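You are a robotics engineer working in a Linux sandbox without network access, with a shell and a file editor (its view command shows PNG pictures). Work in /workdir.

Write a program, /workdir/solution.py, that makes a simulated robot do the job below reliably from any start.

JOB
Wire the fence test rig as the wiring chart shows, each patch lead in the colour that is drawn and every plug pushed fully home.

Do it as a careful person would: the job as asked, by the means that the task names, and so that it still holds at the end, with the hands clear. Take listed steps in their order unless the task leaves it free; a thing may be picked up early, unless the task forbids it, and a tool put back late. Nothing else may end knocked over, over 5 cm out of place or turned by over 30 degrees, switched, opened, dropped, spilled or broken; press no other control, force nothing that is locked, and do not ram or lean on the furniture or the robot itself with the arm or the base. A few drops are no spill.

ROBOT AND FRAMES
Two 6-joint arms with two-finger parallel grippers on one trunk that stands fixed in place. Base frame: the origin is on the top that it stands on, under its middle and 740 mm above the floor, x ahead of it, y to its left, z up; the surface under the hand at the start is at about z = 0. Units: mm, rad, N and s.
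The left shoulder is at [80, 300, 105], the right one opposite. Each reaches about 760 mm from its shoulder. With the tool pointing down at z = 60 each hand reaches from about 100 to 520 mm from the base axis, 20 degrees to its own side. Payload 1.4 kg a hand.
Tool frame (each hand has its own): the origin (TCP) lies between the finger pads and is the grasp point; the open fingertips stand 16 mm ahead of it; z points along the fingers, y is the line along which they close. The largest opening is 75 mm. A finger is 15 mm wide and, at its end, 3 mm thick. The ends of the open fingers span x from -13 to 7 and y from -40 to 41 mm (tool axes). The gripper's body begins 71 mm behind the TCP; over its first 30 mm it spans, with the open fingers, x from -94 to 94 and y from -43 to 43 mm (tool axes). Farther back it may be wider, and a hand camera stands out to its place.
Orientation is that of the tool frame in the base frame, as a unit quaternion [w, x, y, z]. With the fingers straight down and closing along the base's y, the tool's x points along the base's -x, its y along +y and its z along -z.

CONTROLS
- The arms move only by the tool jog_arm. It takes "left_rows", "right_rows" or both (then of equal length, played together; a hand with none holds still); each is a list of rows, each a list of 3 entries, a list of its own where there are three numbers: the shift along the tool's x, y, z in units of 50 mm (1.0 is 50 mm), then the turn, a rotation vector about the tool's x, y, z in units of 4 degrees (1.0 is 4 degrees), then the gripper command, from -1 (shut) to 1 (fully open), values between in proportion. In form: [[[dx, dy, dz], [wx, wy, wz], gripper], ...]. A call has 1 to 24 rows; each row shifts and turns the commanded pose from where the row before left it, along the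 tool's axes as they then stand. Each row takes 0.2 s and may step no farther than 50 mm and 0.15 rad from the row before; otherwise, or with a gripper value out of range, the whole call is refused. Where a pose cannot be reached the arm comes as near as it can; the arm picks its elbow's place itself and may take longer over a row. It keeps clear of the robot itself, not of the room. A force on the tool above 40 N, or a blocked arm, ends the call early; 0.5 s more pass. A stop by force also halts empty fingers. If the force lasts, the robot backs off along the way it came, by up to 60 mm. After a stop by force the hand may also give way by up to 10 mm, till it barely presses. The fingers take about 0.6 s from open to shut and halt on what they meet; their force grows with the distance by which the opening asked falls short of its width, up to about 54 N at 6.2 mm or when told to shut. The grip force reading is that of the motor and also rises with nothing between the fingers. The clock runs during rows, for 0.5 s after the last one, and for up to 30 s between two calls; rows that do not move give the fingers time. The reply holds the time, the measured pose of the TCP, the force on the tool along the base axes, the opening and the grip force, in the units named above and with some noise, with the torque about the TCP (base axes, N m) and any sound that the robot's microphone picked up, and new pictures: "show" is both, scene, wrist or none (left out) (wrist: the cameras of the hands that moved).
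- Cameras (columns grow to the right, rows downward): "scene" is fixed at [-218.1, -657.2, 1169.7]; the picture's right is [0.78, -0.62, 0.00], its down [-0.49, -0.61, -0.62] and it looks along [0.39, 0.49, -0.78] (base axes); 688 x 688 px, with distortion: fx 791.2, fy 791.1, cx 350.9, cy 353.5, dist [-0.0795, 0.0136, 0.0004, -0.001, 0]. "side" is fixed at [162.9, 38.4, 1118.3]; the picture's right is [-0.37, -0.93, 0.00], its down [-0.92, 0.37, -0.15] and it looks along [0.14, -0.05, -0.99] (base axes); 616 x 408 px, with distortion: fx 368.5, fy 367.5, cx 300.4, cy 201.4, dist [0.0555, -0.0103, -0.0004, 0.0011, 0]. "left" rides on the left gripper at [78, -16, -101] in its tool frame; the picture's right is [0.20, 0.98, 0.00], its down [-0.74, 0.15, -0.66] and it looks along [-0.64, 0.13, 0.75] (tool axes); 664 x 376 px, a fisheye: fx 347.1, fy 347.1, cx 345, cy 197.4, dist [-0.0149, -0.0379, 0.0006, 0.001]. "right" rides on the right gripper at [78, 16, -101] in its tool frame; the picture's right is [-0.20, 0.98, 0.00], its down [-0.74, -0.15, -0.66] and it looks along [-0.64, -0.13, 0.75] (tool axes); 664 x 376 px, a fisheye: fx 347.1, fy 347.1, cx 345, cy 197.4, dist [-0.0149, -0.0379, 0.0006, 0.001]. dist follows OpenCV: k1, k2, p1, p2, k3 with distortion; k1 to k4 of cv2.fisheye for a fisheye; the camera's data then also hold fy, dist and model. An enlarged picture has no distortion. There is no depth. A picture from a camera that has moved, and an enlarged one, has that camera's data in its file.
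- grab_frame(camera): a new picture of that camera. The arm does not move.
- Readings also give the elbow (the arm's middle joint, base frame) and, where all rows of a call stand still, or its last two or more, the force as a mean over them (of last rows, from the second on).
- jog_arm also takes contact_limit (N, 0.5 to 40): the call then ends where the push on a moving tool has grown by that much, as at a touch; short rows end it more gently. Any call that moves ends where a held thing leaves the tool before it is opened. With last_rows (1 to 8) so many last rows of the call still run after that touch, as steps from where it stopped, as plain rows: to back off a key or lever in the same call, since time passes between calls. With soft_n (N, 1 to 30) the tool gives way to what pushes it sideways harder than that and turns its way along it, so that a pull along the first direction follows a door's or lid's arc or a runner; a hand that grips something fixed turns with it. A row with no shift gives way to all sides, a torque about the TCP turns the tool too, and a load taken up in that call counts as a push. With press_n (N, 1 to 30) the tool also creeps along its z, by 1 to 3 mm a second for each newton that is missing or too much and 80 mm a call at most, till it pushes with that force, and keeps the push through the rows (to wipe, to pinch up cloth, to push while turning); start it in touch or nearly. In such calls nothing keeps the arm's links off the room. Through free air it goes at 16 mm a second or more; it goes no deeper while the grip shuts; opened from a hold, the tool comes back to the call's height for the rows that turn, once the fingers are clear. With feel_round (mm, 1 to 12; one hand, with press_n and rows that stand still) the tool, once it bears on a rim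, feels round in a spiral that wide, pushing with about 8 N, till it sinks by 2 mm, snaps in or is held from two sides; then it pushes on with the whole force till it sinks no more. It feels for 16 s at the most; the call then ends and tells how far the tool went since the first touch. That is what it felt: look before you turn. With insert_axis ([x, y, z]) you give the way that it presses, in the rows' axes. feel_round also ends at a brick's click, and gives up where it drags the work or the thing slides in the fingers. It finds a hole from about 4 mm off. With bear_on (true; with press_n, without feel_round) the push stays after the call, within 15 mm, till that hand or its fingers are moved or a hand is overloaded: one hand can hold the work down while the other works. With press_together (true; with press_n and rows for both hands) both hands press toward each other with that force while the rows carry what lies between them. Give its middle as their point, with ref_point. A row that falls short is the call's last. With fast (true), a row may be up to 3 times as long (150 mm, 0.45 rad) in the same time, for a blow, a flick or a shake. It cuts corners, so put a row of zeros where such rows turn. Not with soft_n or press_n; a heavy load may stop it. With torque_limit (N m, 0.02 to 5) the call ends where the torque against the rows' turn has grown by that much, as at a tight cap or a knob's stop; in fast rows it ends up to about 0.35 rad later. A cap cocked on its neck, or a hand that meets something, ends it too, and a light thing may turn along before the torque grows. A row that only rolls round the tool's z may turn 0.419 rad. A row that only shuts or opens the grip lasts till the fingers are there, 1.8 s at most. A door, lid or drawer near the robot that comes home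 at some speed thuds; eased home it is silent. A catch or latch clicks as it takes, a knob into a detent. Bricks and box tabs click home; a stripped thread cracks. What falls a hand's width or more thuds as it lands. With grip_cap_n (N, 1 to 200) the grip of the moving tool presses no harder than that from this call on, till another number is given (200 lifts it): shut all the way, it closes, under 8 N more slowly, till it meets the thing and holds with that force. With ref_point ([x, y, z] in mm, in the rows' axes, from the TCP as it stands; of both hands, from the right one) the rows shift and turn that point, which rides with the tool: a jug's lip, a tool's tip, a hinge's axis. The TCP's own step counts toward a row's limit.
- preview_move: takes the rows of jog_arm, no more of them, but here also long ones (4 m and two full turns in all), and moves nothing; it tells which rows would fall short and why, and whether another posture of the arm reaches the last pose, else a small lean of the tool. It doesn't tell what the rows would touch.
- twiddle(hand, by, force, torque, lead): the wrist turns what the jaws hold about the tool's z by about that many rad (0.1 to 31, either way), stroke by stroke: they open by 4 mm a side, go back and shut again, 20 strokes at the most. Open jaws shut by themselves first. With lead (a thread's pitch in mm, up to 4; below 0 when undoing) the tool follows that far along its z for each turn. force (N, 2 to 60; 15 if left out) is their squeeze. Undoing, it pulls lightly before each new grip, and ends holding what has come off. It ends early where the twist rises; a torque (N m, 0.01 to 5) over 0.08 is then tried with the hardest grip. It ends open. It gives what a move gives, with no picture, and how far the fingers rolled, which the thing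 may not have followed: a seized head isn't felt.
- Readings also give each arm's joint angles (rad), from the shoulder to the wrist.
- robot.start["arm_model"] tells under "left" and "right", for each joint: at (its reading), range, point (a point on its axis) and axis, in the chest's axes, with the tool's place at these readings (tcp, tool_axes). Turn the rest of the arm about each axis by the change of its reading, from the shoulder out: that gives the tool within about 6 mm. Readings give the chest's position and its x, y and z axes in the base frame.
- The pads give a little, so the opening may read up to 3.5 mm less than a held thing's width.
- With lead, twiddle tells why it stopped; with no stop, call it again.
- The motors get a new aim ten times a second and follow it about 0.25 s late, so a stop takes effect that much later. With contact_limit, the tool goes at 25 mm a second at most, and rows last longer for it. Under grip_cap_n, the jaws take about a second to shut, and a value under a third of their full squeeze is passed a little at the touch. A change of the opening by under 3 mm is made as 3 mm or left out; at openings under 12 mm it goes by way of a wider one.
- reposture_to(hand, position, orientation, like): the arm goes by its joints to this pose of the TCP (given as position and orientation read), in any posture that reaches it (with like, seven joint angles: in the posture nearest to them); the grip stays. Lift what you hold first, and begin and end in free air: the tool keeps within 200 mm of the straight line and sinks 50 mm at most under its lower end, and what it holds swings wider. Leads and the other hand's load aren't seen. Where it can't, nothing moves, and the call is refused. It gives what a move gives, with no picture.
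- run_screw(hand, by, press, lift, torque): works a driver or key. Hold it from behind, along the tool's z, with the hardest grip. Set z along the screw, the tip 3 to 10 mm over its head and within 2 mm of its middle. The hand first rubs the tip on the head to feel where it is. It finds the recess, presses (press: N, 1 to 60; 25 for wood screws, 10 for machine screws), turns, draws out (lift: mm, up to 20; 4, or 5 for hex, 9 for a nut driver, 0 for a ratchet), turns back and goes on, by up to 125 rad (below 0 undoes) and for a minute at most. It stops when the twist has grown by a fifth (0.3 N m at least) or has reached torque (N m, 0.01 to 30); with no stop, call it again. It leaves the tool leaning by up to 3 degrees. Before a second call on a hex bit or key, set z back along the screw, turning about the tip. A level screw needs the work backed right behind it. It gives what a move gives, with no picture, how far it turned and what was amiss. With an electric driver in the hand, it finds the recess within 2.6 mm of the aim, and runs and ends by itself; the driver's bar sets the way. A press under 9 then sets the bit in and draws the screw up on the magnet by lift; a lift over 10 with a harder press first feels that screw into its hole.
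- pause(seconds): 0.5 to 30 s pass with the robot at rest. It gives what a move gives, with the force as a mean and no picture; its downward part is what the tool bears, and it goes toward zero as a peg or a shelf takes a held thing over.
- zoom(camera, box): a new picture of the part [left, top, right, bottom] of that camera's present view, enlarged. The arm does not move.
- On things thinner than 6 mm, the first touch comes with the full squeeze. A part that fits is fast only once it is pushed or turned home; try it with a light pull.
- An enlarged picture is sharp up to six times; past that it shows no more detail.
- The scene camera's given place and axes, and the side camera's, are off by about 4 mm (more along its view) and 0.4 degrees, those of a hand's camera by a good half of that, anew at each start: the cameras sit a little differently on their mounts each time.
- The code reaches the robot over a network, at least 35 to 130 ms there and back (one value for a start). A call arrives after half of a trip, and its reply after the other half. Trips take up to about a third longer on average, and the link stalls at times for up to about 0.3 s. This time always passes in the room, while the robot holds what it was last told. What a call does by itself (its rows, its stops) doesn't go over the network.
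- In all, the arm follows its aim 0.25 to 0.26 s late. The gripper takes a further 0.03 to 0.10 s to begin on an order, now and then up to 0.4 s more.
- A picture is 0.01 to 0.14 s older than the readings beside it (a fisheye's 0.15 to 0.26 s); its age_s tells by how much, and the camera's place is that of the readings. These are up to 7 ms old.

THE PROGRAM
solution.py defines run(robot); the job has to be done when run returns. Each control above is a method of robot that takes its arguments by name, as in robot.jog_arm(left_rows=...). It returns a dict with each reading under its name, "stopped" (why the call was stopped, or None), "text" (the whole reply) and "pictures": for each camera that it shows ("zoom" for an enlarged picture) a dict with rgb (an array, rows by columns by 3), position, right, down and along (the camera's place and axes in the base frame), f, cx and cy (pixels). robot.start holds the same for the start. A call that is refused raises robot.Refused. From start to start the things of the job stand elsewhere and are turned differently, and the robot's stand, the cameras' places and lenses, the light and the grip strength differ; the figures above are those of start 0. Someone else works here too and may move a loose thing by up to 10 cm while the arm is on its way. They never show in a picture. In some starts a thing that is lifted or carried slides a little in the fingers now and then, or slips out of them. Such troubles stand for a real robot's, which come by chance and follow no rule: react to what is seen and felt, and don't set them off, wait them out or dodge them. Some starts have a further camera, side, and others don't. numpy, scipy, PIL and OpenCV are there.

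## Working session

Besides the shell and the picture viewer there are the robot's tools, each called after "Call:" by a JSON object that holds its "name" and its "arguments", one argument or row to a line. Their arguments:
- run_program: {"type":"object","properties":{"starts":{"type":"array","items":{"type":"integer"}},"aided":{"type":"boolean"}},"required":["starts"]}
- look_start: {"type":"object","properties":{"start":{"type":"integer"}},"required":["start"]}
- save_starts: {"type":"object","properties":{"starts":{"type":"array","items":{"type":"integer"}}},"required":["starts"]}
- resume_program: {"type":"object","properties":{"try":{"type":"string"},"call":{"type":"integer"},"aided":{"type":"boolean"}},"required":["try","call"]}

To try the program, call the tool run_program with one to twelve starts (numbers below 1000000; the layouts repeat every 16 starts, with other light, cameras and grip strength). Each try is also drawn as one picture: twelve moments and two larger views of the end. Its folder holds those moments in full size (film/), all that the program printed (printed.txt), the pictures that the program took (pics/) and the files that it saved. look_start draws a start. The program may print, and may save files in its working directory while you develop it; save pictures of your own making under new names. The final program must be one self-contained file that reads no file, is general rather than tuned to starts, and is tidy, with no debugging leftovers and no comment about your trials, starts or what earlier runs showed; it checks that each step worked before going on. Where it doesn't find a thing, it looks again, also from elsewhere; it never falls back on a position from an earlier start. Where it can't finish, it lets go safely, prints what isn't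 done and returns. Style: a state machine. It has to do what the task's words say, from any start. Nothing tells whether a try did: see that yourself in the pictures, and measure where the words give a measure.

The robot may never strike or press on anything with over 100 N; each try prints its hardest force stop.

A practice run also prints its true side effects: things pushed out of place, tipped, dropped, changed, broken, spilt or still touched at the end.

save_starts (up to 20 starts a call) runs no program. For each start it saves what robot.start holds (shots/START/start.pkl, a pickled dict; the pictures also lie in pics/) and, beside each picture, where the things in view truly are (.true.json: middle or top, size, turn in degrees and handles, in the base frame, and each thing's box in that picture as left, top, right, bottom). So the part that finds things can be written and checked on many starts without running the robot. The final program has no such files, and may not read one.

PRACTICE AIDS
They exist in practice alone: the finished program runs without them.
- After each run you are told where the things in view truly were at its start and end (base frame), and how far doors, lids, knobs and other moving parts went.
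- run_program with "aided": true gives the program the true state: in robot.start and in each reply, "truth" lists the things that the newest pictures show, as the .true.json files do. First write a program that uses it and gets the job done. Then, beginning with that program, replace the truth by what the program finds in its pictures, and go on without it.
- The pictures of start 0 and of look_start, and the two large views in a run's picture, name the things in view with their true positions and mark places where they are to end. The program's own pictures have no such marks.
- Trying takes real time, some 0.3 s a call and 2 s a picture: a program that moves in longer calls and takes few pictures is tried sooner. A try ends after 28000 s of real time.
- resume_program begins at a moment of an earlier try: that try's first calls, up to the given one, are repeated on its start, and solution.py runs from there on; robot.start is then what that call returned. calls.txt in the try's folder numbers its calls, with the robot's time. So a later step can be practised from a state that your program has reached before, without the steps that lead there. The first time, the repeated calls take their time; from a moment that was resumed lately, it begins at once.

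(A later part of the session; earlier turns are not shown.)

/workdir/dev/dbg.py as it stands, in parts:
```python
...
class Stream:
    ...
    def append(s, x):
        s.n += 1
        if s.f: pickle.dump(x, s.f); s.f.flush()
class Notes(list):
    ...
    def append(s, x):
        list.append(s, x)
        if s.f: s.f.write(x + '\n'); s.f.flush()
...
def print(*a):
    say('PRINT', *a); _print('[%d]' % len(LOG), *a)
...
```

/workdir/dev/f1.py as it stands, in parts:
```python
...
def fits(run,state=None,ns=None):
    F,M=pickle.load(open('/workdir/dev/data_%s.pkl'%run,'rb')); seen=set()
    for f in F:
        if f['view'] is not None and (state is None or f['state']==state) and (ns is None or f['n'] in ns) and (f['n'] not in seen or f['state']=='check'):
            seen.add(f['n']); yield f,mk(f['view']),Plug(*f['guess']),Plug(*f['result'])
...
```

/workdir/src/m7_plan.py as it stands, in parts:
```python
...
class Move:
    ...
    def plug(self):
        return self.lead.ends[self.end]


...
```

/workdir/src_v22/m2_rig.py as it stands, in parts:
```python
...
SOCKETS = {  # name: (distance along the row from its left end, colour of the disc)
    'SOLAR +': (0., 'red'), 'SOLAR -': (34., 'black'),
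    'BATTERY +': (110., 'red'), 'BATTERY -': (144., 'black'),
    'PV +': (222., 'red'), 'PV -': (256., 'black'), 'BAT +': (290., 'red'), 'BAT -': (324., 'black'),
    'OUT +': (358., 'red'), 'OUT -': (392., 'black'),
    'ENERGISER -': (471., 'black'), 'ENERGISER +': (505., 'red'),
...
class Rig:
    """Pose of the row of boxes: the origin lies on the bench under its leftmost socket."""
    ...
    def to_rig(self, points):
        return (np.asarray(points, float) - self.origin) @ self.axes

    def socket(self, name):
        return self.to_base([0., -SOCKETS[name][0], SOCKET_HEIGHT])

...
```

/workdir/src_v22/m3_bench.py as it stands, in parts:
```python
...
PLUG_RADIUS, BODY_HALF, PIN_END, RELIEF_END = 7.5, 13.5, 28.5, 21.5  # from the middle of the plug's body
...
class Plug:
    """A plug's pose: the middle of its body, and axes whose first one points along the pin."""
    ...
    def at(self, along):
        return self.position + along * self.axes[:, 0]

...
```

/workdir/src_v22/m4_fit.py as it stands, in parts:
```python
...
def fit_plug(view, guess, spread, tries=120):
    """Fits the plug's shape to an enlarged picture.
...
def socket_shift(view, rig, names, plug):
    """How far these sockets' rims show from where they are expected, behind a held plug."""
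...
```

```bash
cd /workdir; cat src/m2_rig.py
```

```text
# ---------------------------------------------------------------- the rig

SOCKET_HEIGHT, DISC_RADIUS = 35., 8.9
SOCKETS = {  # name: (distance along the row from its left end, colour of the disc)
    'SOLAR +': (0., 'red'), 'SOLAR -': (34., 'black'),
    'BATTERY +': (110., 'red'), 'BATTERY -': (144., 'black'),
    'PV +': (222., 'red'), 'PV -': (256., 'black'), 'BAT +': (290., 'red'), 'BAT -': (324., 'black'),
    'OUT +': (358., 'red'), 'OUT -': (392., 'black'),
    'ENERGISER -': (471., 'black'), 'ENERGISER +': (505., 'red'),
    'ENERGISER EARTH': (539., 'green'), 'ENERGISER FENCE': (573., 'yellow'),
    'METER FENCE': (650., 'yellow'), 'METER EARTH': (684., 'green')}
CHART = [  # the wiring chart: left socket, right socket, colour of the lead
    ('SOLAR +', 'PV +', 'red'), ('SOLAR -', 'PV -', 'black'),
    ('BATTERY +', 'BAT +', 'red'), ('BATTERY -', 'BAT -', 'black'),
    ('OUT +', 'ENERGISER +', 'red'), ('OUT -', 'ENERGISER -', 'black'),
    ('ENERGISER EARTH', 'METER EARTH', 'green'), ('ENERGISER FENCE', 'METER FENCE', 'yellow')]
BOXES = np.array([  # rig frame (x into the fronts, y to the left, z up): low corner, high corner
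    [[0, -59, 0], [75, 25, 74]], [[0, -171, 0], [75, -83, 98]], [[0, -419, 0], [75, -195, 84]],
    [[0, -601, 0], [75, -443, 110]], [[0, -709, 0], [75, -625, 94]],
    [[40, -72, 60], [75, 38, 215]],  # the solar panel
    [[95, -720, 0], [200, 40, 500]]], float)  # the chart's board
BENCH = np.array([[-510., -915.], [280., 250.]])  # the part of the bench's top that is safe to use, likewise


class Rig:
    """Pose of the row of boxes: the origin lies on the bench under its leftmost socket."""

    def __init__(self, x, y, heading):
        self.origin, self.heading = np.array([x, y, 0.]), heading
        self.axes = turn(UP * heading)

    def to_base(self, points):
        return np.asarray(points, float) @ self.axes.T + self.origin

    def to_rig(self, points):
        return (np.asarray(points, float) - self.origin) @ self.axes

    def socket(self, name):
        return self.to_base([0., -SOCKETS[name][0], SOCKET_HEIGHT])

    def along(self, point):
        """How far to the right of the leftmost socket a point lies."""
        return -self.to_rig(point)[..., 1]


def obstacles(filled):
    """The boxes and the plugs in those sockets, as low and high corners in the rig's frame."""
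    plugs = [[[-38., -SOCKETS[name][0] - 7.5, SOCKET_HEIGHT - 7.5], [0., -SOCKETS[name][0] + 7.5, SOCKET_HEIGHT + 7.5]]
             for name in filled]
    return np.concatenate([BOXES, np.reshape(plugs, (-1, 2, 3))])


def colour_maps(rgb):
    """How red, green and yellow each pixel is: above 1 for the full colour, about 0 for grey."""
    r, g, b = np.moveaxis(rgb, -1, 0)
    total = r + g + b + 30.
    return {'red': (r - np.maximum(g, b) - 2 * np.maximum(g - b, 0)) / total / 0.2,
            'green': (g - np.maximum(r, b)) / total / 0.09,
            'yellow': (np.minimum(r, g) - b) / total / 0.2}


def controller_discs(origin, rays):
    """Where the controller's three evenly spaced red discs must lie to be seen along these rays."""
    points = rays * np.abs(np.linalg.svd((rays * [[1], [-2], [1]]).T)[2][-1])[:, None]
    return origin + points * (SOCKETS['OUT +'][0] - SOCKETS['PV +'][0]) / np.linalg.norm(points[2] - points[0])


def find_controller(view):
    """The controller's three red discs, known by their blue surround and level row: [(name, pixel)]."""
    red, discs = colour_maps(view.rgb)['red'], []
    blue = (view.rgb[..., 2] - view.rgb[..., 0]) / (view.rgb.sum(-1) + 30.) > 0.12
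    _, _, stats, middles = cv2.connectedComponentsWithStats((red > 0.35).astype(np.uint8))
    around = np.array([[math.cos(a), math.sin(a)] for a in np.linspace(0, 2 * math.pi, 16, endpoint=False)])
    for (_, _, width, height, area), middle in zip(stats[1:], middles[1:]):
        if (area > max(15, 0.45 * width * height) and max(width, height) < 2.5 * min(width, height)
                and sample(blue.astype(np.float32), middle + around * [width, height] * 0.8).mean() > 0.7):
            discs.append(middle)
    for pixels in itertools.combinations(sorted(discs, key=lambda pixel: -pixel[0]), 3):
        a, b, c = controller_discs(view.origin, view.local_rays(pixels) @ view.axes.T)
        if np.linalg.norm((a + c) / 2 - b) < 3 and abs(b[2] - SOCKET_HEIGHT) < 110 and unit(a - c)[1] > 0.85:
            return list(zip(('PV +', 'BAT +', 'OUT +'), pixels))
    return []


def face_pixels(view, rig, flat):
    """Pixels of points (y, z of the rig) on the boxes' fronts."""
    return view.pixels(rig.to_base(np.concatenate([np.zeros(flat.shape[:-1] + (1,)), flat], -1)))


def locate_disc(view, rig, name, reach):
    """Pixel of an empty socket's middle, within reach of where it is expected, by its symmetry; or None."""
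    middle, step = np.array([-SOCKETS[name][0], SOCKET_HEIGHT]), 0.25
    line = np.arange(-reach - 14, reach + 14.01, step)
    patch = blur(sample(view.rgb, face_pixels(view, rig, middle + np.stack(np.meshgrid(line, line), -1))), 1.5)
    angles = np.linspace(0, 2 * math.pi, 24, endpoint=False)
    polar = np.arange(0.8, 11.7, 0.7)[:, None, None] * np.stack([np.cos(angles), np.sin(angles)], 1)

    def rings(shifts):
        return sample(patch, (shifts[..., None, None, :] + polar - line[0]) / step)

    def roundness(values):
        values = values - values.mean((-3, -2), keepdims=True)
        return (values.mean(-2) ** 2).mean((-2, -1)) / ((values ** 2).mean((-3, -2, -1)) + 2.)

    grid = np.arange(-reach, reach + 0.01, 1.)
    shifts = np.stack(np.meshgrid(grid, grid), -1).reshape(-1, 2)
    shift = shifts[roundness(rings(shifts)).argmax()]
    for _ in range(4):
        values = rings(shift + np.array([[0, 0], [step, 0], [-step, 0], [0, step], [0, -step]]))
        odd = values - np.roll(values, 12, 2)
        odd = (odd - odd.mean(1, keepdims=True)).reshape(5, -1)
        slope = np.stack([odd[1] - odd[2], odd[3] - odd[4]], 1) / (2 * step)
        shift = shift - np.clip(np.linalg.solve(slope.T @ slope + np.eye(2), slope.T @ odd[0]), -0.7, 0.7)
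    values = rings(shift)
    tints = {colour: tint.mean() for colour, tint in colour_maps(values[5:9]).items()}
    seen = max(tints, key=tints.get) if max(tints.values()) > 0.3 else 'black'
    if roundness(values) < 0.72 or seen != SOCKETS[name][1]:
        return None
    return face_pixels(view, rig, middle + shift)


def measure_sockets(view, rig, reach, filled=()):
    """The empty sockets that show whole and large enough: [(name, pixel)]."""
    found, hidden = [], view.hidden_by_hand().astype(np.float32)
    for name in SOCKETS:
        ray = rig.socket(name) - view.origin
        grain = np.linalg.norm(ray) / view.focal[0] / max(unit(ray) @ rig.axes[:, 0], 0.01)
        outline = view.pixels(rig.socket(name) + box_corners((0,), (-9, 0, 9), (-9, 0, 9)) @ rig.axes.T)
        if name not in filled and grain < 2.2 and sample(hidden, outline, 1.).max() == 0:
            found.append((name, locate_disc(view, rig, name, reach)))
    return [(name, pixel) for name, pixel in found if pixel is not None]


def rim_points(view, rig, name, shift, reach, hidden):
    """Edge points between a socket's disc and its white outline, on spokes from the presumed middle.

    Returns each spoke's direction (y, z of the rig) and how far outside the nominal radius the edge lies.
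    """
    angles = np.linspace(0, 2 * math.pi, 60, endpoint=False)
    spokes = np.stack([np.cos(angles), np.sin(angles)], 1)
    middle = np.array([-SOCKETS[name][0], SOCKET_HEIGHT]) + shift
    grain = np.linalg.norm(rig.socket(name) - view.origin) / view.focal[0]
    step = max(0.06, grain / 3)
    radii = np.arange(-reach - 3 * step, reach + 3.01 * step, step)
    flat = middle + spokes[:, None] * (DISC_RADIUS + radii)[None, :, None]
    pixels = view.pixels(rig.to_base(np.concatenate([np.zeros(flat.shape[:2] + (1,)), flat], -1)))
    white = sample(view.rgb.min(-1), pixels)
    free = sample(hidden.astype(np.float32), pixels, 1.).max(1) == 0
    slope = cv2.GaussianBlur(np.gradient(white, axis=1), (5, 1), 1.)
    best = slope[:, 2:-2].argmax(1) + 2
    rows = np.arange(len(best))
    before, peak, after = slope[rows, best - 1], slope[rows, best], slope[rows, best + 1]
    offset = radii[best] + step * 0.5 * (before - after) / np.minimum(before - 2 * peak + after, -1e-6)
    good = free & (peak >= before) & (peak >= after) & (peak * max(grain, 0.2) / step > 4.)
    return spokes[good], offset[good]


def fit_rim(spokes, offsets, tolerance, free_radius):
    """Robust shift of a circle (and change of its radius) from edge offsets; also the inlier mask."""
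    design = np.c_[spokes, np.ones(len(spokes))]
    damping = np.diag([1e-3, 1e-3, 1e-3 if free_radius else 30.])
    picks = np.random.default_rng(0).integers(len(spokes), size=(80, 3))
    trials = np.linalg.solve(design[picks].transpose(0, 2, 1) @ design[picks] + damping,
                             design[picks].transpose(0, 2, 1) @ offsets[picks][..., None])[..., 0]
    solution = trials[(np.abs(trials @ design.T - offsets) < tolerance).sum(1).argmax()]
    for _ in range(3):
        inliers = np.abs(design @ solution - offsets) < tolerance
        solution = np.linalg.solve(design[inliers].T @ design[inliers] + damping, design[inliers].T @ offsets[inliers])
    return solution, inliers


def find_fingertip(views, side):
    """An open finger's outer corner, dark in all these views: its tool-frame place and camera ray; or None."""
    step, corner = 0.2, FINGERTIP + [0., side * (views[0].opening / 2 + 1.9), 0.]
    out, ahead = np.meshgrid(np.arange(-16, 16, step), np.arange(-26, 12, step))
    plane = corner + np.stack([0 * out, side * out, ahead], -1)
    patches = [np.log(sample(view.rgb.max(-1), view.pixels(view.tcp + plane @ view.tool.T)) + 20.) for view in views]
    patch = blur(np.percentile(patches, 65, axis=0).astype(np.float32), 1.2)
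    outline = np.array([(0.19 * back, -back, 1., 0.19) for back in np.linspace(1., 13., 16)]
                       + [(across, -0.2, 0., 1.) for across in np.linspace(-1.7, -0.6, 8)])
    shifts = box_corners(np.arange(-9, 9, step), np.arange(-10, 10, step))[:, None]
    outside, inside = [sample(patch, (shifts + outline[:, :2] + way * outline[:, 2:] + [16, 26]) / step)
                       for way in (0.4, -0.4)]
    contrast = np.tanh((outside - inside) / 0.6).mean(1)
    if contrast.max() < 0.15:
        return None
    view, shift = views[0], shifts[contrast.argmax(), 0]
    return corner, unit(view.tcp + view.tool @ (corner + [0., side * shift[0], shift[1]]) - view.origin) @ view.axes


class Calibration:
    """Estimates the errors of the arms' kinematics, the cameras' mounts and the rig's pose.

    Per arm: 6 joint zeros, 3 sags, the camera's shift and turn in the tool frame, the hand's length.
    Last come the rig's x, y and heading.
    """
    ARM = 16
    SPREAD = np.array(([0.035] * 6 + [0.004] * 3 + [2.2] * 3 + [0.003] * 3 + [4.]) * 2 + [100., 100., 0.03])
    PLAY = np.array([0.0022, 0.0014, 0.001, 0.0024, 0.0018, 0.0024])  # of each joint, from view to view

    def __init__(self, start):
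        self.chains = {hand: Chain(start, hand) for hand in HANDS}
        self.mounts = {}
        for hand in HANDS:
            picture, rot = start['pictures'][hand], orientation(start, hand)
            axes = np.array([picture['right'], picture['down'], picture['along']], float).T
            self.mounts[hand] = (rot.T @ (np.array(picture['position']) - start[hand + '_position']),
                                 Rotation.from_matrix(rot.T @ axes).as_matrix())
        self.values, self.prior = np.zeros_like(self.SPREAD), np.zeros_like(self.SPREAD)
        self.sightings, self.fingertips, self.rig = {}, [], None

    def _part(self, hand):
        return slice(self.ARM * HANDS.index(hand), self.ARM * (HANDS.index(hand) + 1))

    def _levers(self, hand, q):
        """Gravity's lever about the three pitch joints, of order 1."""
        tcp, _, axes, points = self.chains[hand].links(q)
        weights = np.array([0.3 * points[2] + 0.5 * points[3] + 0.2 * tcp, 0.7 * points[3] + 0.3 * tcp,
                            0.5 * points[5] + 0.5 * tcp]) - points[1:4]
        return (weights[:, 0] * axes[1:4, 1] - weights[:, 1] * axes[1:4, 0]) / [250., 250., 100.]

    def error(self, hand, q):
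        """True minus read joint angles."""
        values = self.values[self._part(hand)]
        return values[:6] + np.r_[0., values[6:9] * self._levers(hand, q), 0., 0.]

    def links(self, hand, q):
        """True TCP, tool axes, joint axes and points on them, at these readings."""
        tcp, tool, axes, points = self.chains[hand].links(q + self.error(hand, q))
        return tcp + tool[:, 2] * self.values[self._part(hand)][15], tool, axes, points

    def tool_pose(self, hand, q):
        return self.links(hand, q)[:2]

    def joints_for(self, hand, position, rot, guess):
        """Readings at which the tool truly has that pose, and their margin to the joints' limits."""
        true, margin = self.chains[hand].solve(position - rot[:, 2] * self.values[self._part(hand)][15], rot, guess)
        read = true - self.error(hand, true)
        return read, min(margin, self.chains[hand].margin(read))

    def mount(self, hand):
        values, (origin, axes) = self.values[self._part(hand)], self.mounts[hand]
        return origin + values[9:12], turn(values[12:15]) @ axes

    def place(self, view, play=0.):
        """Gives a view its true pose."""
        origin, axes = self.mount(view.hand)
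        view.tcp, view.tool = self.tool_pose(view.hand, view.joints + play)
        view.origin, view.axes = view.tcp + view.tool @ origin, view.tool @ axes
        return view

    @staticmethod
    def _sighting(view, sockets):
        return [name for name, _ in sockets], view.local_rays([pixel for _, pixel in sockets])

    def note(self, view, sockets):
        if sockets:
            self.sightings[view] = self._sighting(view, sockets)

    def guess_rig(self):
        """First pose of the rig, from the sightings of the controller."""
        middle = np.mean([controller_discs(view.origin, rays @ view.axes.T)[1]
                          for view, (_, rays) in self.sightings.items()], 0)
        self.values[-3:] = self.prior[-3:] = [middle[0], middle[1] + SOCKETS['BAT +'][0], 0.]
        self.rig = Rig(*self.values[-3:])

    @staticmethod
    def _ray_terms(origin, axes, points, rays):
        """Angular residuals of measured rays, and their change per shift and turn of the camera."""
        offsets = points - origin
        distance, rays = np.linalg.norm(offsets, axis=1), rays @ axes.T
        first = unit(np.cross(rays, axes[:, 1]))
        across = np.stack([first, np.cross(rays, first)], 1)
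        residual = np.einsum('nij,nj->ni', across, unit(offsets)).ravel()
        slope = np.concatenate([-across / distance[:, None, None], np.cross(across, rays[:, None])], 2)
        return residual, slope.reshape(-1, 6)

    def _view_terms(self, view, names, rays):
        self.place(view)
        points = np.array([self.rig.socket(name) for name in names])
        residual, slope = self._ray_terms(view.origin, view.axes, points, rays)
        _, _, axes, pivots = self.links(view.hand, view.joints)
        joints = slope @ np.vstack([np.cross(axes, view.origin - pivots).T, axes.T])
        shifts, jac = slope[:, :3] @ view.tool, np.zeros((len(residual), len(self.values)))
        jac[:, self._part(view.hand)] = np.c_[joints, joints[:, 1:4] * self._levers(view.hand, view.joints),
                                              shifts, slope[:, 3:] @ view.tool, shifts[:, 2]]
        swing = np.repeat(np.cross(UP, points - self.rig.origin), 2, 0)
        jac[:, -3:] = -np.c_[slope[:, :2], (slope[:, :3] * swing).sum(1)]
        return residual, jac, joints * self.PLAY

    @staticmethod
    def _weight(view, residual, scatter, noise):
        """Weight matrix of a view's residuals: the joints' play is shared, and strays count less."""
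        variance, shared = np.full(len(residual), (noise / view.focal[0]) ** 2 + 1e-4 ** 2), scatter @ scatter.T
        own = (variance * np.linalg.solve(shared * 400 + np.diag(variance), residual)).reshape(-1, 2)
        weight = np.linalg.inv(shared + np.diag(variance + np.repeat((own ** 2).sum(1), 2) / 2))
        return weight / max(1., residual @ weight @ residual / (3. * len(residual)))

    def refine(self, view, sockets):
        """Takes the joints' play out of one view's pose, by the sockets that it shows."""
        if len(sockets) > 1:
            residual, _, scatter = self._view_terms(view, *self._sighting(view, sockets))
            play = self.PLAY * (scatter.T @ self._weight(view, residual, scatter, 0.3) @ residual)
            self.place(view, -play)

    def solve(self, noise=0.15, rounds=6):
        """Robust least squares over all sightings (noise in pixels). Returns their median misfit in rad."""
        for _ in range(rounds):
            normal = np.diag(self.SPREAD ** -2.)
            gradient, misfits = normal @ (self.values - self.prior), []
            for view, (names, rays) in self.sightings.items():
                residual, jac, scatter = self._view_terms(view, names, rays)
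                weight = self._weight(view, residual, scatter, noise)
                normal, gradient = normal + jac.T @ weight @ jac, gradient + jac.T @ weight @ residual
                misfits += list(np.linalg.norm(residual.reshape(-1, 2), axis=1))
            for hand, corner, ray in self.fingertips:
                residual, slope = self._ray_terms(*self.mount(hand), corner[None], ray[None])
                jac = np.zeros((2, len(self.values)))
                jac[:, self._part(hand)][:, 9:15] = slope / 0.001
                normal, gradient = normal + jac.T @ jac, gradient + jac.T @ residual / 0.001
            self.values -= np.linalg.solve(normal, gradient)
            self.rig = Rig(*self.values[-3:])
        for view in self.sightings:
            self.place(view)
        return float(np.median(misfits))


def orientation(reply, hand):
    w, x, y, z = reply[hand + '_orientation']
    return Rotation.from_quat([x, y, z, w]).as_matrix()


def read_joints(reply, hand, chain):
    """The joint readings, refined by the finer reading of the TCP's position."""
    q = np.array(reply[hand + '_joint angles'], float)[Chain.MOVING]
    jac = chain.jacobian(q)[:3]
    gap = np.array(reply[hand + '_position']) - chain.pose(q)[0]
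    return q + jac.T @ np.linalg.solve(jac @ jac.T + 1e4 * np.eye(3), gap)
```

```bash
cd /workdir; sed -n 78,160p src/m4_fit.py; cat dev/dbg.py dev/mk.sh dev/f1.py dev/collect.py dev/n.sh dev/fin.py
```

```text
        slope = slope * view.focal[0] / scale / local[..., 2:]
        jac = np.concatenate([slope, np.cross(arms, slope)], -1)
        weighted = (jac * support[..., None]).transpose(0, 2, 1) * 30. / reach ** 2
        merit = support.sum(1) - 0.008 * ((poses / spread) ** 2).sum(1)
        poses = poses - np.linalg.solve(weighted @ jac + np.diag(spread ** -2.),
                                        weighted @ residual[..., None] + (poses / spread ** 2)[..., None])[..., 0]
    best = merit.argmax()
    return Plug(guess.colour, guess.position + guess.axes @ poses[best, :3], guess.axes @ turn(poses[best, 3:]),
                float(support[best].sum()))


def fit_held(view, guess):
    """Fits a plug in the fingers, where it may have slid or tipped."""
    fits = [fit_plug(view, guess, (3., 1., 3., 0.2, 0.12, 0.025))]
    for angle in np.arange(-0.75, 0.76, 0.25) if fits[0].score < 0.78 else []:
        tipped = Plug(guess.colour, guess.position, turn(view.tool[:, 1] * angle) @ guess.axes)
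        rough = fit_plug(view, tipped, (9., 1.5, 5., 0.2, 0.12, 0.04), 200)
        fits.append(fit_plug(view, rough, (2., 1., 2., 0.2, 0.06, 0.02), 24))
    return max(fits, key=lambda plug: plug.score)


def search_plug(view, guess, cell=0.7, reach=24):
    """Fits a plug that may lie well off the guess: turned, reversed or tipped up on a cable.

    The shape is first tried in many poses, each at all shifts in the picture of up to `reach` cells of `cell` mm.
    """
    scale = view.focal[0] / np.linalg.norm(guess.position - view.origin)
    (edges, normals), step, border = picture_edges(view, scale), scale * cell, 2 * reach + 1
    colour = cv2.resize(own_colour(view, guess.colour), None, fx=1 / step, fy=1 / step, interpolation=cv2.INTER_AREA)
    maps, angles = [], np.arctan2(normals[:, 1], normals[:, 0])
    for k in range(12):  # nearness to the edges of each direction
        blank = np.ones(colour.shape, np.uint8)
        columns, rows = np.minimum(edges[np.abs(wrap(2 * angles - k * math.pi / 6)) < 0.55] // step,
                                   np.array(colour.shape[::-1]) - 1).astype(int).T
        blank[rows, columns] = 0
        maps.append(np.exp(-0.5 * (cv2.distanceTransform(blank, cv2.DIST_L2, 3) * cell / 0.9) ** 2))
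    maps = np.pad(maps + [colour], ((0, 0), (border, border), (border, border)))
    windows = np.lib.stride_tricks.sliding_window_view(maps, (border, border), (1, 2))
    core, trials = box_corners((-11, -6, 0, 6, 11), (-4, 4), (-4, 4)), []
    shifts = box_corners(*[np.arange(-reach, reach + 1) * cell] * 2)[:, ::-1] @ view.axes[:, :2].T
    for yaw, pitch, roll, size in itertools.product(np.arange(-0.84, 0.85, 0.14), np.arange(-0.7, 0.71, 0.14),
                                                    (0., 0.39), (0.86, 0.93, 1., 1.07, 1.14)):
        axes = turn(UP * (guess.heading + yaw)) @ turn([0., pitch, 0.]) @ turn([roll, 0., 0.])
        position = view.origin + (guess.position - view.origin) * size
        places, directions, weights = plug_edges((view.origin - position) @ axes, False)
        at, ahead = [view.pixels(position + points @ axes.T) for points in (np.vstack([places, core]), places + directions)]
        way = ahead - at[:len(places)]
        layers = np.r_[np.round(np.arctan2(way[:, 0], -way[:, 1]) * 12 / math.pi) % 12, [12] * len(core)]
        columns, rows = np.clip(np.nan_to_num(at) // step + reach + 1, 0, np.array(windows.shape[2:0:-1]) - 1).astype(int).T
        length = np.minimum(np.nan_to_num(np.linalg.norm(way, axis=1)) / scale / 0.2, 1.)
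        weights = np.r_[weights * length / weights.sum(), [0.5 / len(core)] * len(core)]
        merits = weights @ windows[np.nan_to_num(layers).astype(int), rows, columns].reshape(len(weights), -1)
        middles = position + shifts * size
        merits -= unlikeliness(guess, middles, axes)
        trials.append((merits.max(), Plug(guess.colour, middles[merits.argmax()], axes)))
    fits = [fit_plug(view, facing(view, plug), (3., 1., 1., 0.2, 0.06, 0.06), 24)
            for _, plug in sorted(trials, key=lambda trial: -trial[0])[:10]]
    return max(fits, key=lambda plug: plug.score - unlikeliness(guess, plug.position, plug.axes))


def unlikeliness(guess, middle, axes):
    """What speaks against a lying plug's pose: its way from the guess, and an end that floats or is sunk."""
    lowest = middle[..., 2] - BODY_HALF * abs(axes[2, 0]) - REST_HEIGHT
    return (0.05 * (((middle - guess.position)[..., :2] / 14.) ** 2).sum(-1)
            + 0.05 * (np.minimum(lowest + 2., 0.) / 3.) ** 2 + 0.05 * (np.maximum(lowest, 0.) / 12.) ** 2)


def own_colour(view, colour):
    """How much each pixel of a close view has that colour of lead, from 0 to 1."""
    share = likeness(view.rgb / np.percentile(view.rgb.min(-1), 80))[colour]
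    return np.where(view.hidden_by_hand(0.), 0., share).astype(np.float32)


def facing(view, plug):
    """The plug, reversed if the end that is nearer to the camera shows otherwise: bare pin or coloured cable."""
    near = np.sign((view.origin - plug.position) @ plug.axes[:, 0])
    points = plug.position + box_corners(near * np.arange(17., 22., 0.5), (-0.8, 0., 0.8), (0.,)) @ plug.axes.T
    cable = sample(own_colour(view, plug.colour), view.pixels(points), 0.5).mean() > 0.7
    return plug if cable == (near < 0) else Plug(plug.colour, plug.position, plug.axes * [-1, -1, 1], plug.score)


def crossed(view, plug):
    """Whether a cable of another colour lies over the plug's back."""


# ======== development harness (not part of the final program)
import pickle, time, traceback, os
np.set_printoptions(precision=1, suppress=True, linewidth=200)
class Stream:
    n = 0; f = None
    def __len__(s): return s.n
    def append(s, x):
        s.n += 1
        if s.f: pickle.dump(x, s.f); s.f.flush()
class Notes(list):
    f = None
    def append(s, x):
        list.append(s, x)
        if s.f: s.f.write(x + '\n'); s.f.flush()
LOG, NOTES = Stream(), Notes()
def read_log(run):
    path = '/workdir/runs/%s/log' % run
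    if os.path.exists(path + '.pkl'): return pickle.load(open(path + '.pkl', 'rb'))
    out, f = [], open(path + '.stream', 'rb')
    try:
        while True: out.append(pickle.load(f))
    except (EOFError, pickle.UnpicklingError): return out[0], out[1:]
STOP_AFTER = 99
def say(*a):
    NOTES.append('[%d] ' % len(LOG) + ' '.join(str(x) for x in a))
_print = print
def print(*a):
    say('PRINT', *a); _print('[%d]' % len(LOG), *a)
def pack(rep):
    return dict(rep, pictures={k: dict(p, rgb=cv2.imencode('.png', np.asarray(p['rgb'], np.uint8), [cv2.IMWRITE_PNG_COMPRESSION, 1])[1].tobytes()) for k, p in (rep.get('pictures') or {}).items()})
def unpack(rep):
    return dict(rep, pictures={k: dict(p, rgb=cv2.imdecode(np.frombuffer(p['rgb'], np.uint8), 1) if isinstance(p['rgb'], bytes) else p['rgb']) for k, p in (rep.get('pictures') or {}).items()})
class Rec:
    def __init__(s, robot, replay=()):
        s.r = robot; s.Refused = robot.Refused; s.replay = list(replay); s.start = robot.start
    def __getattr__(s, name):
        def call(**kw):
            rep = unpack(s.replay.pop(0)[2]) if s.replay else getattr(s.r, name)(**kw)
            LOG.append((name, kw, pack(rep)))
            if rep.get('stopped') or 'out of reach' in rep['text']: say('STOP', rep.get('stopped'), [k + str(v) for k, v in rep.items() if 'reach' in k])
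            if rep.get('heard'): say('heard', rep['heard'])
            return rep
        return call
def top_image(job):
    b = job.bench; im = np.clip(b.rgb[..., ::-1] * 150, 0, 255).astype(np.uint8).copy(); im[b.quality == 0] = (70, 30, 70)
    P = lambda p: tuple(int(round(x)) for x in Bench.cell(np.asarray(p)[:2]))
    for n in SOCKETS: cv2.circle(im, P(job.rig.socket(n)), 5, (255, 255, 255), -1 if n in job.cell.filled else 1)
    for l in job.leads:
        for p in (l.path if l.path is not None else [])[::2]: cv2.circle(im, P(p), 1, (255, 255, 255), -1)
        for k in l.loose: cv2.putText(im, 'LR'[k], P(l.ends[k].at(34)), 0, 0.4, (255, 255, 255), 1)
    for c in COLOURS:
        for p in b.plugs(c): cv2.arrowedLine(im, P(p.position), P(p.at(28)), (255, 255, 0), 1)
    m = job.move
    if m: cv2.arrowedLine(im, P(m.plug.position), P(job.rig.socket(m.socket) if m.spot is None else m.spot.position), (0, 255, 255), 1, tipLength=0.05)
    if m and m.landing: cv2.polylines(im, [np.array([P(p) for p in m.landing.path])], False, (0, 255, 255), 1)
    cv2.putText(im, 'move %d call %d' % (job.moves, len(LOG)), (5, 20), 0, 0.6, (255, 255, 255), 1)
    return im
def draw_fit(v, p):
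    im = np.clip(v.rgb[..., ::-1], 0, 255).astype(np.uint8).copy()
    pl, _, _ = plug_edges((v.origin - p.position) @ p.axes)
    for x in v.pixels(p.position + pl @ p.axes.T):
        if np.isfinite(x).all(): cv2.circle(im, (int(x[0] * 16), int(x[1] * 16)), 28, (255, 255, 0), -1, cv2.LINE_AA, 4)
    im = im[::-1, ::-1].copy(); cv2.putText(im, '%d %s %.2f' % (len(LOG), CUR[0], p.score), (5, 30), 0, 1.0, (0, 255, 255), 2)
    return im
CUR = ['']
def wrapf(owner, name, after):
    f = owner[name] if isinstance(owner, dict) else getattr(owner, name)
    def g(*a, **k):
        r = f(*a, **k); after(r, *a, **k); return r
    if isinstance(owner, dict): owner[name] = g
    else: setattr(owner, name, g)
def _fit(p, v, g, *a, **k):
    if len(a) > 1 and a[1] in (24, 200): return
    say('  fit %.2f' % p.score, p.colour, p.position, 'moved', (p.position - g.position) @ g.axes, np.degrees(turn_vector(g.axes.T @ p.axes)), 'in hand', (p.position - v.tcp) @ v.tool @ tool_axes(0, PLUGGING_TILT).T)
    cv2.imwrite('fit_%04d.jpg' % len(LOG), draw_fit(v, p))
wrapf(globals(), 'fit_plug', _fit)
wrapf(globals(), 'fit_held', lambda p, v, g: _fit(p, v, g) if p.score < 0.78 or np.linalg.norm(p.position - g.position) > 5 else None)
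wrapf(globals(), 'search_plug', lambda p, v, g: (say('  WIDE'), _fit(p, v, g)))
wrapf(globals(), 'crossed', lambda r, *a: r and say('PRINT crossed'))
wrapf(globals(), 'socket_shift', lambda r, *a: say('  ring', r))
wrapf(Arm, 'settle', lambda r, s, p, rot: say('  settle err', s.pose[0] - p, 'fric', s.friction * 1000))
wrapf(Arm, 'slide', lambda r, s, p, rot, *a: say('  slide err', s.pose[0] - p, np.degrees(turn_vector(s.pose[1] @ rot.T)), 'tipz %.1f' % (s.pose[0] + s.pose[1] @ FINGERTIP)[2]))
wrapf(Arm, 'grip', lambda r, s, o: say('  grip', o, s.width, s.cell.reply[s.hand + '_grip_force']))
wrapf(Job, 'push', lambda r, s, *a: say('  push', a[0], s.tip(), s.cell.reply.get(s.arm.hand + '_mean force')))
def _state(name):
    f = getattr(Job, name)
    def g(s):
        CUR[0] = name; t0 = time.process_time(); n0 = len(LOG)
        if name == 'survey' and s.moves >= STOP_AFTER: f(s); s.move = None; cv2.imwrite('top_end.jpg', top_image(s)); return State.FINISH
        r = f(s); extra = ''
        if name == 'choose':
            m = s.move if r in (State.INSPECT, State.TUG) else None; s.move, keep = m, s.move
            cv2.imwrite('top_%04d.jpg' % len(LOG), top_image(s)); s.move = keep
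            if m: extra = 'MOVE %d: %s %s end %d u=%.0f hd=%.0f -> %s %s' % (s.moves, m.grip.hand, m.lead.colour, m.end, s.rig.along(m.plug.position), np.degrees(m.plug.heading), m.socket, '' if m.spot is None else '%s u=%.0f d=%.0f hd=%.0f tilt %.1f %s' % ('RELAY' if m.flight else 'TUG' if m.piece else 'shift', s.rig.along(m.spot.position), -s.rig.to_rig(m.spot.position)[0], np.degrees(m.spot.heading), m.grip.tilt, m.grip.backward))
        if name in ('calibrate', 'finish') and s.calibration.rig:
            for h in HANDS:
                a = s.calibration.values[s.calibration._part(h)]; say('  ', h, np.degrees(a[:6]), np.degrees(a[6:9]), a[9:12], np.degrees(a[12:15]), a[15:])
            extra = str(s.calibration.values[-3:] * [1, 1, 57.3]) + ' tips %d posts %d sightings %s' % (len(s.calibration.fingertips), len(s.posts), [len(x[0]) for x in s.calibration.sightings.values()])
        if name in ('aim', 'seek') and s.arm.held is not None and s.hole is not None: extra = 'tip %s' % s.tip()
        say(name, '->', r.name, 't=%.0f cpu=%.1f calls=%d' % (s.cell.reply['time'], time.process_time() - t0, len(LOG) - n0), extra)
        return r
    setattr(Job, name, g)
for _s in State:
    if _s is not State.DONE: _state(_s.name.lower())
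REPLAY = RESUME = None
def resumed(rec, robot, name, state, unfill=()):
    d = pickle.load(open('/workdir/dev/state_%s.pkl' % name, 'rb')); rec.start = d['start']; job = Job(rec); cal = job.calibration
    job.cell.reply = robot.start; cal.values[:] = cal.prior[:] = d['values']; cal.SPREAD = cal.SPREAD * 0.01; cal.rig = Rig(*cal.values[-3:])
    job.cell.filled += [n for n in d['filled'] if n not in unfill]
    for h, a in job.cell.arms.items(): a.aim, a.friction, a.lean, a.opening, a.parked = (a.joints,) + d['arms'][h][1:]
    job.bench = Bench(cal, job.cell.filled); job.planner = Planner(job.cell, job.bench); job.posts = d['posts']
    return job, State[state]
def run(robot):
    t0 = time.time(); replay = []; start = robot.start
    if REPLAY:
        old = read_log(REPLAY[0]); start = old[0]; replay = old[1][:REPLAY[1]]; del old
    rec = Rec(robot, replay); rec.start = start
    LOG.f, NOTES.f = open('log.stream', 'wb'), open('notes.txt', 'w'); pickle.dump(start, LOG.f)
    try:
        job, state = resumed(rec, robot, *RESUME) if RESUME else (Job(rec), State.CALIBRATE)
        job.run(state)
    except Exception:
        print(traceback.format_exc()[-1500:])
    finally:
        import resource
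        say('real %.0f s, cpu %.0f s, %d MB' % (time.time() - t0, time.process_time(), resource.getrusage(0).ru_maxrss / 1000))
        LOG.f.close(); NOTES.f.close()
#!/bin/bash
# usage: mk.sh [python statements appended]
cd /workdir; cat src/m*.py dev/dbg.py > solution.py; for a in "$@"; do echo "$a" >> solution.py; done; python -m py_compile solution.py && wc -l solution.py
exec(open('/workdir/dev/t.py').read())
def mk(d):
    v=View.__new__(View); d=dict(d); r=d.pop('rgb'); v.__dict__.update(d); v.image=cv2.imdecode(np.frombuffer(r,np.uint8),1) if isinstance(r,bytes) else r; v.size=np.array(v.image.shape[1::-1]); return v
def fits(run,state=None,ns=None):
    F,M=pickle.load(open('/workdir/dev/data_%s.pkl'%run,'rb')); seen=set()
    for f in F:
        if f['view'] is not None and (state is None or f['state']==state) and (ns is None or f['n'] in ns) and (f['n'] not in seen or f['state']=='check'):
            seen.add(f['n']); yield f,mk(f['view']),Plug(*f['guess']),Plug(*f['result'])
def dif(p,g): return np.r_[(p.position-g.position)@g.axes,np.degrees(turn_vector(g.axes.T@p.axes))].round(1)
def tile(v,p,t,s=380):
    im=draw_fit(v,p)[::-1,::-1]; im=cv2.resize(im,(s,s),interpolation=cv2.INTER_AREA); cv2.putText(im,'%s %.2f'%(t,p.score),(5,20),0,0.6,(0,255,255),2); return im
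"""collect.py RUN : replays a try and stores the inspect views and the moves"""
import sys; sys.path.insert(0,'/workdir/dev')
exec(open('/workdir/dev/rp.py').read())
FITS,MOVES=[],[]
def P(p): return p if isinstance(p,str) else (p.colour,p.position.copy(),p.axes.copy(),p.score)
def hook():
    G=globals()
    def after(p,v,g,*a,**k):
        if len(a)>1 and a[1] in (24,200): return
        d=dict(v.__dict__); d.pop('image',0); d['rgb']=cv2.imencode('.png',v.rgb.astype(np.uint8))[1].tobytes()
        FITS.append(dict(n=len(LOG),state=CUR[0],view=d,wide=len(a)>1 and a[1]==24,guess=P(g),result=P(p),rig=job.calibration.values[-3:].copy(),filled=list(job.cell.filled)))
    wrapf(G,'fit_plug',after)
    def chosen(r,s):
        if r in (State.INSPECT,State.TUG):
            m=s.move
            MOVES.append(dict(n=len(LOG),rig=s.calibration.values[-3:].copy(),filled=list(s.cell.filled),leads=[(l.colour,[P(e) for e in l.ends],l.path) for l in s.leads],lead=s.leads.index(m.lead),end=m.end,socket=m.socket,spot=m.spot and P(m.spot),landing=m.landing and [P(e) for e in m.landing.ends],grip=(m.grip.hand,m.grip.tilt,m.grip.backward),tug=m.piece is not None))
    wrapf(Job,'choose',chosen)
run=sys.argv[1]; name=run
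t0=time.time(); job=replay(run,10**6)
pickle.dump((FITS,MOVES),open('/workdir/dev/data_%s.pkl'%name,'wb')); import resource; sys.stderr.write('%s %d %d %.0f s %d MB\n'%(name,len(FITS),len(MOVES),time.time()-t0,resource.getrusage(0).ru_maxrss/1000))
#!/bin/bash
# brief notes
grep -h "MOVE\|PRINT\|STOP\|real \|press ->\|seek -> AIM\|aim -> [ALR]\|inspect -> C\|release -> P" /workdir/runs/$1/notes.txt | grep -v "press -> RELEASE" | sed 's/choose -> INSPECT //; s/cpu=[0-9.]* calls=[0-9]* //; s/; the commanded pose is now the measured one//' | grep -v "out of reach\|survey: the" | cut -c1-150
"""fin.py RUN... : last 8 zoom pictures of each try"""
import sys,glob,cv2,numpy as np
rows=[]
for run in sys.argv[1:]:
    fs=sorted(glob.glob('/workdir/runs/%s/pics/*zoom*.png'%run),key=lambda f:int(f.split('/')[-1].split('_')[0]))[-8:]
    ims=[cv2.resize(cv2.imread(f)[::-1,::-1],(230,230),interpolation=cv2.INTER_AREA) for f in fs]
    r=np.hstack(ims); cv2.putText(r,run,(3,222),0,0.5,(0,255,255),1); rows.append(r)
cv2.imwrite('/workdir/v/b.jpg',np.vstack(rows),[cv2.IMWRITE_JPEG_QUALITY,90])
```

```bash
cd /workdir; cat dev/t.py dev/ed.py; grep -h -A3 "seek -> AIM\|press -> AIM" runs/02[02]*/notes.txt | head -5; grep -h -B6 "press -> AIM" runs/0{19,20,22}*/notes.txt | cut -c1-140 | head -60; grep -h "push (12" runs/022_start30/notes.txt | cut -c1-120 | tail -22
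```

```text
import sys,pickle,glob,time,os
import numpy as np
np.set_printoptions(precision=2, suppress=True, linewidth=190)
for f in sorted(glob.glob('/workdir/src/m*.py')): exec(compile(open(f).read(),f,'exec'))
def load_views(run, st=None):
    L=pickle.load(open(run+'/log.pkl','rb'))
    if st is None: st=L[0][1]
    cal=Calibration(st); V=[]; last=st
    for t,r in L:
        if t=='start': continue
        if 'left_position' in r: last=r
        for k,c in (r.get('pictures') or {}).items():
            if c['position'][2]>500: continue
            h=min(HANDS,key=lambda h:abs(np.linalg.norm(np.array(c['position'])-last[h+'_position'])-129)+0.01*np.linalg.norm(np.array(c['position'])-last[h+'_position']-orientation(last,h)@cal.mounts[h][0])*100)
            v=View(c,h,{k:read_joints(last,k,cal.chains[k]) for k in HANDS},last[h+'_gripper_width']); v.tag=t; v.truth=r.get('truth'); V.append(cal.place(v))
    return st,cal,V
def bgr(v): return np.clip(v.rgb[...,::-1],0,255).astype(np.uint8).copy()
def sheet(ims,n,path='/workdir/v/a.png'):
    ims=list(ims)
    while len(ims)%n: ims.append(ims[0]*0)
    cv2.imwrite(path,np.vstack([np.hstack(ims[i:i+n]) for i in range(0,len(ims),n)]))

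def calib(cal,V):
    for v in V: cal.note(v,find_controller(v))
    cal.guess_rig(); cal.solve(1.5)
    for reach in (10,5,2):
        cal.sightings={}
        for v in V: cal.note(cal.place(v),measure_sockets(v,cal.rig,reach))
        m=cal.solve()
    for v in V: cal.place(v)
    return m
def showcal(cal):
    for h in HANDS:
        a=cal.values[cal._part(h)]; print('  ',h,np.degrees(a[:6]),np.degrees(a[6:9]),a[9:12],np.degrees(a[12:15]),a[15:])
    print('  rig',cal.rig.origin,np.degrees(cal.rig.heading))
def top_image(b,plugs=(),leads=()):
    im=np.clip(b.rgb[...,::-1]*150,0,255).astype(np.uint8).copy(); im[b.quality==0]=(60,0,60)
    P=lambda p: tuple(int(round(x)) for x in Bench.cell(np.asarray(p)[:2]))
    for l in leads:
        for p in l: cv2.circle(im,P(p),1,(255,255,255),-1)
    for p in plugs:
        cv2.arrowedLine(im,P(p.position),P(p.position+30*level(p.heading)),(255,255,0),1); cv2.putText(im,'%.2f'%p.score,P(p.position+[38,12,0]),0,0.35,(255,255,255),1)
    return im
def draw_fit(v,p,im=None,col=(0,255,255),edges=False):
    im=bgr(v) if im is None else im
    if edges:
        e,_=picture_edges(v,v.focal[0]/np.linalg.norm(p.position-v.origin)); e=e.astype(int); im[e[:,1],e[:,0]]=(255,128,0)
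    pl,_,_=plug_edges((v.origin-p.position)@p.axes)
    for x in v.pixels(p.position+pl@p.axes.T):
        if np.isfinite(x).all(): cv2.circle(im,(int(x[0]*16),int(x[1]*16)),36,col,-1,cv2.LINE_AA,4)
    x=v.pixels(p.at(PIN_END))
    if np.isfinite(x).all(): cv2.drawMarker(im,(int(x[0]),int(x[1])),(0,255,0),cv2.MARKER_CROSS,14,1)
    cv2.putText(im,'%.2f'%p.score,(5,22),0,0.8,(0,255,255),2)
    return im
def sub(path, old, new, count=1):
    p='/workdir/src/'+path if '/' not in path else path
    s=open(p).read()
    assert s.count(old)>=1, ('missing', path, old[:70])
    assert count==0 or s.count(old)==count, ('ambiguous', path, old[:70], s.count(old))
    open(p,'w').write(s.replace(old,new))
def between(path, a, b, new):
    p='/workdir/src/'+path if '/' not in path else path
    s=open(p).read(); assert s.count(a)==1, ('start', a, s.count(a)); i=s.index(a); j=s.index(b,i+len(a)) if b else len(s)
    open(p,'w').write(s[:i]+new+s[j:])
[569] seek -> AIM t=1726 cpu=0.1 calls=4 tip [-11.8   0.9 -12.8]
[570]   slide err [ 0.4  1.  -2.5] [0.9 0.3 0.4] tipz 30.4
[572]   settle err [ 0.5  0.2 -1.2] fric [1.6 4.9 6.8 6.8 6.3 7. ]
[573]   fit 0.57 black [428.2  77.4  37.3] moved [ 2.1 -0.2  2.4] [-8.5  5.5 -0. ] in hand [ 11.8   0.2 -12.3]
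--
[186]   push (10.0, 10.0, 2) [13.9 -3.1  1.6] [-10.29, -1.98, -1.93]
[186] seek -> PRESS t=464 cpu=0.1 calls=3 tip [13.9 -3.1  1.6]
[187]   push (12.0, 26.0, 4) [11.3 -1.5  0.6] None
[188]   push (12.0, 30.0, 4) [11.2 -1.4  0.5] None
[189]   push (12.0, 34.0, 4) [11.1 -1.5  0.7] None
[190]   push (5.0, 0.0, 2) [-10.3   0.6  -0.7] None
[190] press -> AIM t=477 cpu=0.1 calls=4 
--
[565]   ring [-0.  -1.1  0.7]
[565] aim -> SEEK t=1771 cpu=1.8 calls=4 tip [-9.4  1.2  0.3]
[568]   push (10.0, 10.0, 2) [ 5.9 -0.4  1.4] [-14.88, 2.35, 1.69]
[568] seek -> PRESS t=1781 cpu=0.1 calls=3 tip [ 5.9 -0.4  1.4]
[569]   push (12.0, 26.0, 4) [ 4.2 -0.7 -1.9] None
[570]   push (5.0, 0.0, 2) [-13.1  -0.1  -6. ] None
[570] press -> AIM t=1787 cpu=0.0 calls=2 
--
[259]   ring [-0.  -0.6  2. ]
[259] aim -> SEEK t=597 cpu=2.4 calls=4 tip [-11.1   1.1  -2.9]
[262]   push (10.0, 10.0, 2) [ 6.5 -0.3  3.6] [-13.95, 0.77, -0.37]
[262] seek -> PRESS t=605 cpu=0.1 calls=3 tip [ 6.5 -0.3  3.6]
[263]   push (12.0, 26.0, 4) [ 4.9  0.1 -0.7] None
[264]   push (5.0, 0.0, 2) [-12.6   0.1   1.7] None
[264] press -> AIM t=610 cpu=0.0 calls=2 
--
[284]   ring [ 0.  -0.7  0.6]
[284] aim -> SEEK t=622 cpu=2.3 calls=4 tip [-11.7   1.7  -1.6]
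[287]   push (10.0, 10.0, 2) [ 6.  -0.3  0.2] [-14.93, 1.02, 2.44]
[287] seek -> PRESS t=631 cpu=0.1 calls=3 tip [ 6.  -0.3  0.2]
[288]   push (12.0, 26.0, 4) [ 4.1 -0.8 -5. ] None
[289]   push (5.0, 0.0, 2) [-11.5  -1.1   0.6] None
[289] press -> AIM t=636 cpu=0.0 calls=2 
[104]   push (12.0, 26.0, 4) [14.5  1.   0.5] None
[127]   push (12.0, 26.0, 4) [15.1  1.4  0.1] None
[171]   push (12.0, 26.0, 4) [16.4  1.5 -0.1] None
[194]   push (12.0, 26.0, 4) [15.6  0.5  0.5] None
[217]   push (12.0, 26.0, 4) [14.  -0.5  0.9] None
[240]   push (12.0, 26.0, 4) [17.  -1.8  0.1] None
[263]   push (12.0, 26.0, 4) [17.4 -1.4  0.1] None
[288]   push (12.0, 26.0, 4) [ 4.1 -0.8 -5. ] None
[297]   push (12.0, 26.0, 4) [18.2 -0.5  0.2] None
[358]   push (12.0, 26.0, 4) [16.7  1.8  0.1] None
[383]   push (12.0, 26.0, 4) [13.5 -0.9 -0.2] None
[384]   push (12.0, 30.0, 4) [14.1 -0.8  0.1] None
[430]   push (12.0, 26.0, 4) [17.1 -0.7  0.2] None
[453]   push (12.0, 26.0, 4) [16.6  1.7  0.4] None
[520]   push (12.0, 26.0, 4) [16.5 -0.1  0.1] None
[545]   push (12.0, 26.0, 4) [16.7 -1.3 -0.2] None
[629]   push (12.0, 26.0, 4) [14.3  1.   0.1] None
[654]   push (12.0, 26.0, 4) [11.9  1.5 -0.4] None
[655]   push (12.0, 30.0, 4) [16.5  1.8 -0.1] None
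```

```bash
cd /workdir; cat > dev/h1.py <<'EOF'
exec(open('/workdir/dev/f1.py').read())
import glob
def gap(view, rig, name, plug):
    shift = socket_shift(view, rig, [name], plug)
    home = Plug(plug.colour, rig.socket(name) + shift - BODY_HALF * rig.axes[:, 0], rig.axes)
    close = fit_plug(view, home, (3., 0.3, 0.3, 0.2, 0.02, 0.02))
    return shift, close, (home.position - close.position) @ rig.axes
for st in sys.argv[1].split(','):
  for run in sys.argv[2:]:
    out=[]
    for f,v,g,p in fits(run,st):
        rig=Rig(*f['rig']); name=min(SOCKETS,key=lambda n:np.linalg.norm(rig.socket(n)-g.at(13.5)))
        s,c,d=gap(v,rig,name,p)
        out.append('%4.1f/%4.1f%s%s'%(-rig.to_rig(p.at(BODY_HALF))[0],d[0],'' if s.any() else '*','' if c.score>0.6 else '(%.2f)'%c.score))
    print(st,run,' '.join(out))
EOF
export OMP_NUM_THREADS=1; ls dev/data_022*; time python dev/h1.py check,release 022_start19 022_start24 022_start27 022_start30 022_start31
```

```text
dev/data_022_start19.pkl
dev/data_022_start22.pkl
dev/data_022_start24.pkl
dev/data_022_start27.pkl
dev/data_022_start30.pkl
dev/data_022_start31.pkl
check 022_start19 -0.0/-0.6* -0.4/-0.6* -0.2/-0.5*  0.1/-0.4*  0.1/-0.1*  0.0/-0.3*  0.5/ 0.2*  0.3/-0.0*  0.5/ 0.8*(0.41)  0.0/-0.1* -1.6/-1.9* -1.2/-1.4* -0.6/-0.9* -1.1/-1.1* -0.4/-0.8* -1.2/-1.0*
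check 022_start24 -1.6/-2.2* -1.9/-2.1* -1.0/-1.4* -0.6/-0.9*  0.3/-0.5* -0.1/-0.4*  1.1/ 0.7*(0.44)  0.9/ 0.7*  1.7/ 1.3*(0.33)  1.1/ 2.0*(0.34) -1.9/-2.4* -1.9/-2.1* -2.3/-2.3* -2.2/-2.4* -3.4/-3.8* -3.2/-3.6*
check 022_start27  0.1/-2.1*(0.45) -0.7/-0.4*(0.52) -0.1/-1.6*(0.40) -0.5/-0.4*(0.40)  1.2/ 0.7*(0.54)  0.3/-0.2* -0.7/-1.0* -1.2/-1.5* -0.4/-0.8* -1.0/-1.1* -1.0/-1.4* -1.0/-1.2* -0.9/-1.3* -1.3/-1.4* -1.3/-1.0* -1.3/-1.2*
check 022_start30 -0.8/-1.2* -0.9/-1.1* -1.1/-1.5* -0.9/-0.9* -0.3/-0.8* -0.5/-0.6*  0.1/-0.7* -0.3/-0.5*  1.4/ 0.8*  0.6/ 0.2* -1.5/-1.8* -1.1/-1.4* -1.8/-1.9* -1.6/-1.5*  2.7/ 1.9* -2.2/-2.3*
check 022_start31 -1.1/-1.6* -1.3/-1.7*  0.1/ 0.0*  0.3/-0.2*  1.4/ 1.0*  1.1/ 0.8*  1.8/ 0.9*(0.54)  0.7/ 0.4* -1.0/-1.3* -0.9/-1.1* -1.3/-1.7* -1.3/-1.6* -1.4/-1.8* -1.5/-1.6* -0.4/ 0.2* -0.7/-0.9*
release 022_start19 -0.5/-1.3* -0.4/ 2.2*(0.41) -0.8/-2.3*  0.8/-4.1*  0.0/-3.0* -1.0/-2.5*  0.2/-2.6* -1.5/-1.9* -0.6/-1.9* -0.4/ 0.0* -0.1/-3.9*  3.1/-1.3*  0.5/-4.6*(0.34) -0.3/-0.7* -1.7/-0.2*  0.5/-0.5* -1.5/-0.6*
release 022_start24 -0.1/-3.1* -0.4/-4.1*  1.5/-1.5* -0.6/-2.4* -0.9/-4.3* -1.9/-4.5* -0.9/-2.9* -2.2/-6.1* -1.2/-2.6* -0.7/-1.4*  0.3/-1.0* -0.8/-2.3* -0.9/-2.4* -3.1/-3.2* -0.4/-1.1* -2.2/-2.7*
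release 022_start27 -0.6/-1.4*  0.1/-2.4* -0.2/-2.2* -0.0/-1.4*  0.9/-2.9*  0.1/-3.0* -1.2/-2.4* -1.6/-2.6* -0.8/-3.9* -1.3/-3.2* -0.3/-2.6*  2.9/-0.8*(0.29)  2.8/-3.6* -0.8/-4.1*  2.4/-1.2* -1.3/-3.4*
release 022_start30  0.3/-1.9* -0.3/-0.2*  0.4/-2.4*(0.60) -0.2/-2.3*  1.5/-2.9*(0.59) -1.2/-1.7* -1.2/-1.7* -1.0/-1.5* -1.0/-1.5*  2.6/ 1.7* -1.7/-0.4* -1.6/-3.5*(0.55) -0.6/-1.4* -0.4/-0.9* -0.5/-4.0*(0.60) -1.1/ 0.4*
release 022_start31 -1.5/-2.6*  0.1/-3.2* -1.8/-1.6*  0.2/-2.0*  0.3/-1.7*  0.1/-1.9* -1.1/-2.4*  0.6/-1.4* -0.3/-2.2* -0.1/-2.2*  0.3/-1.8* -0.4/-2.2*  0.0/-0.1*  1.0/-0.8* -0.0/-1.9* -0.2/-2.5*(0.59)
real	0m44.986s
user	0m42.806s
sys	0m1.714s
```

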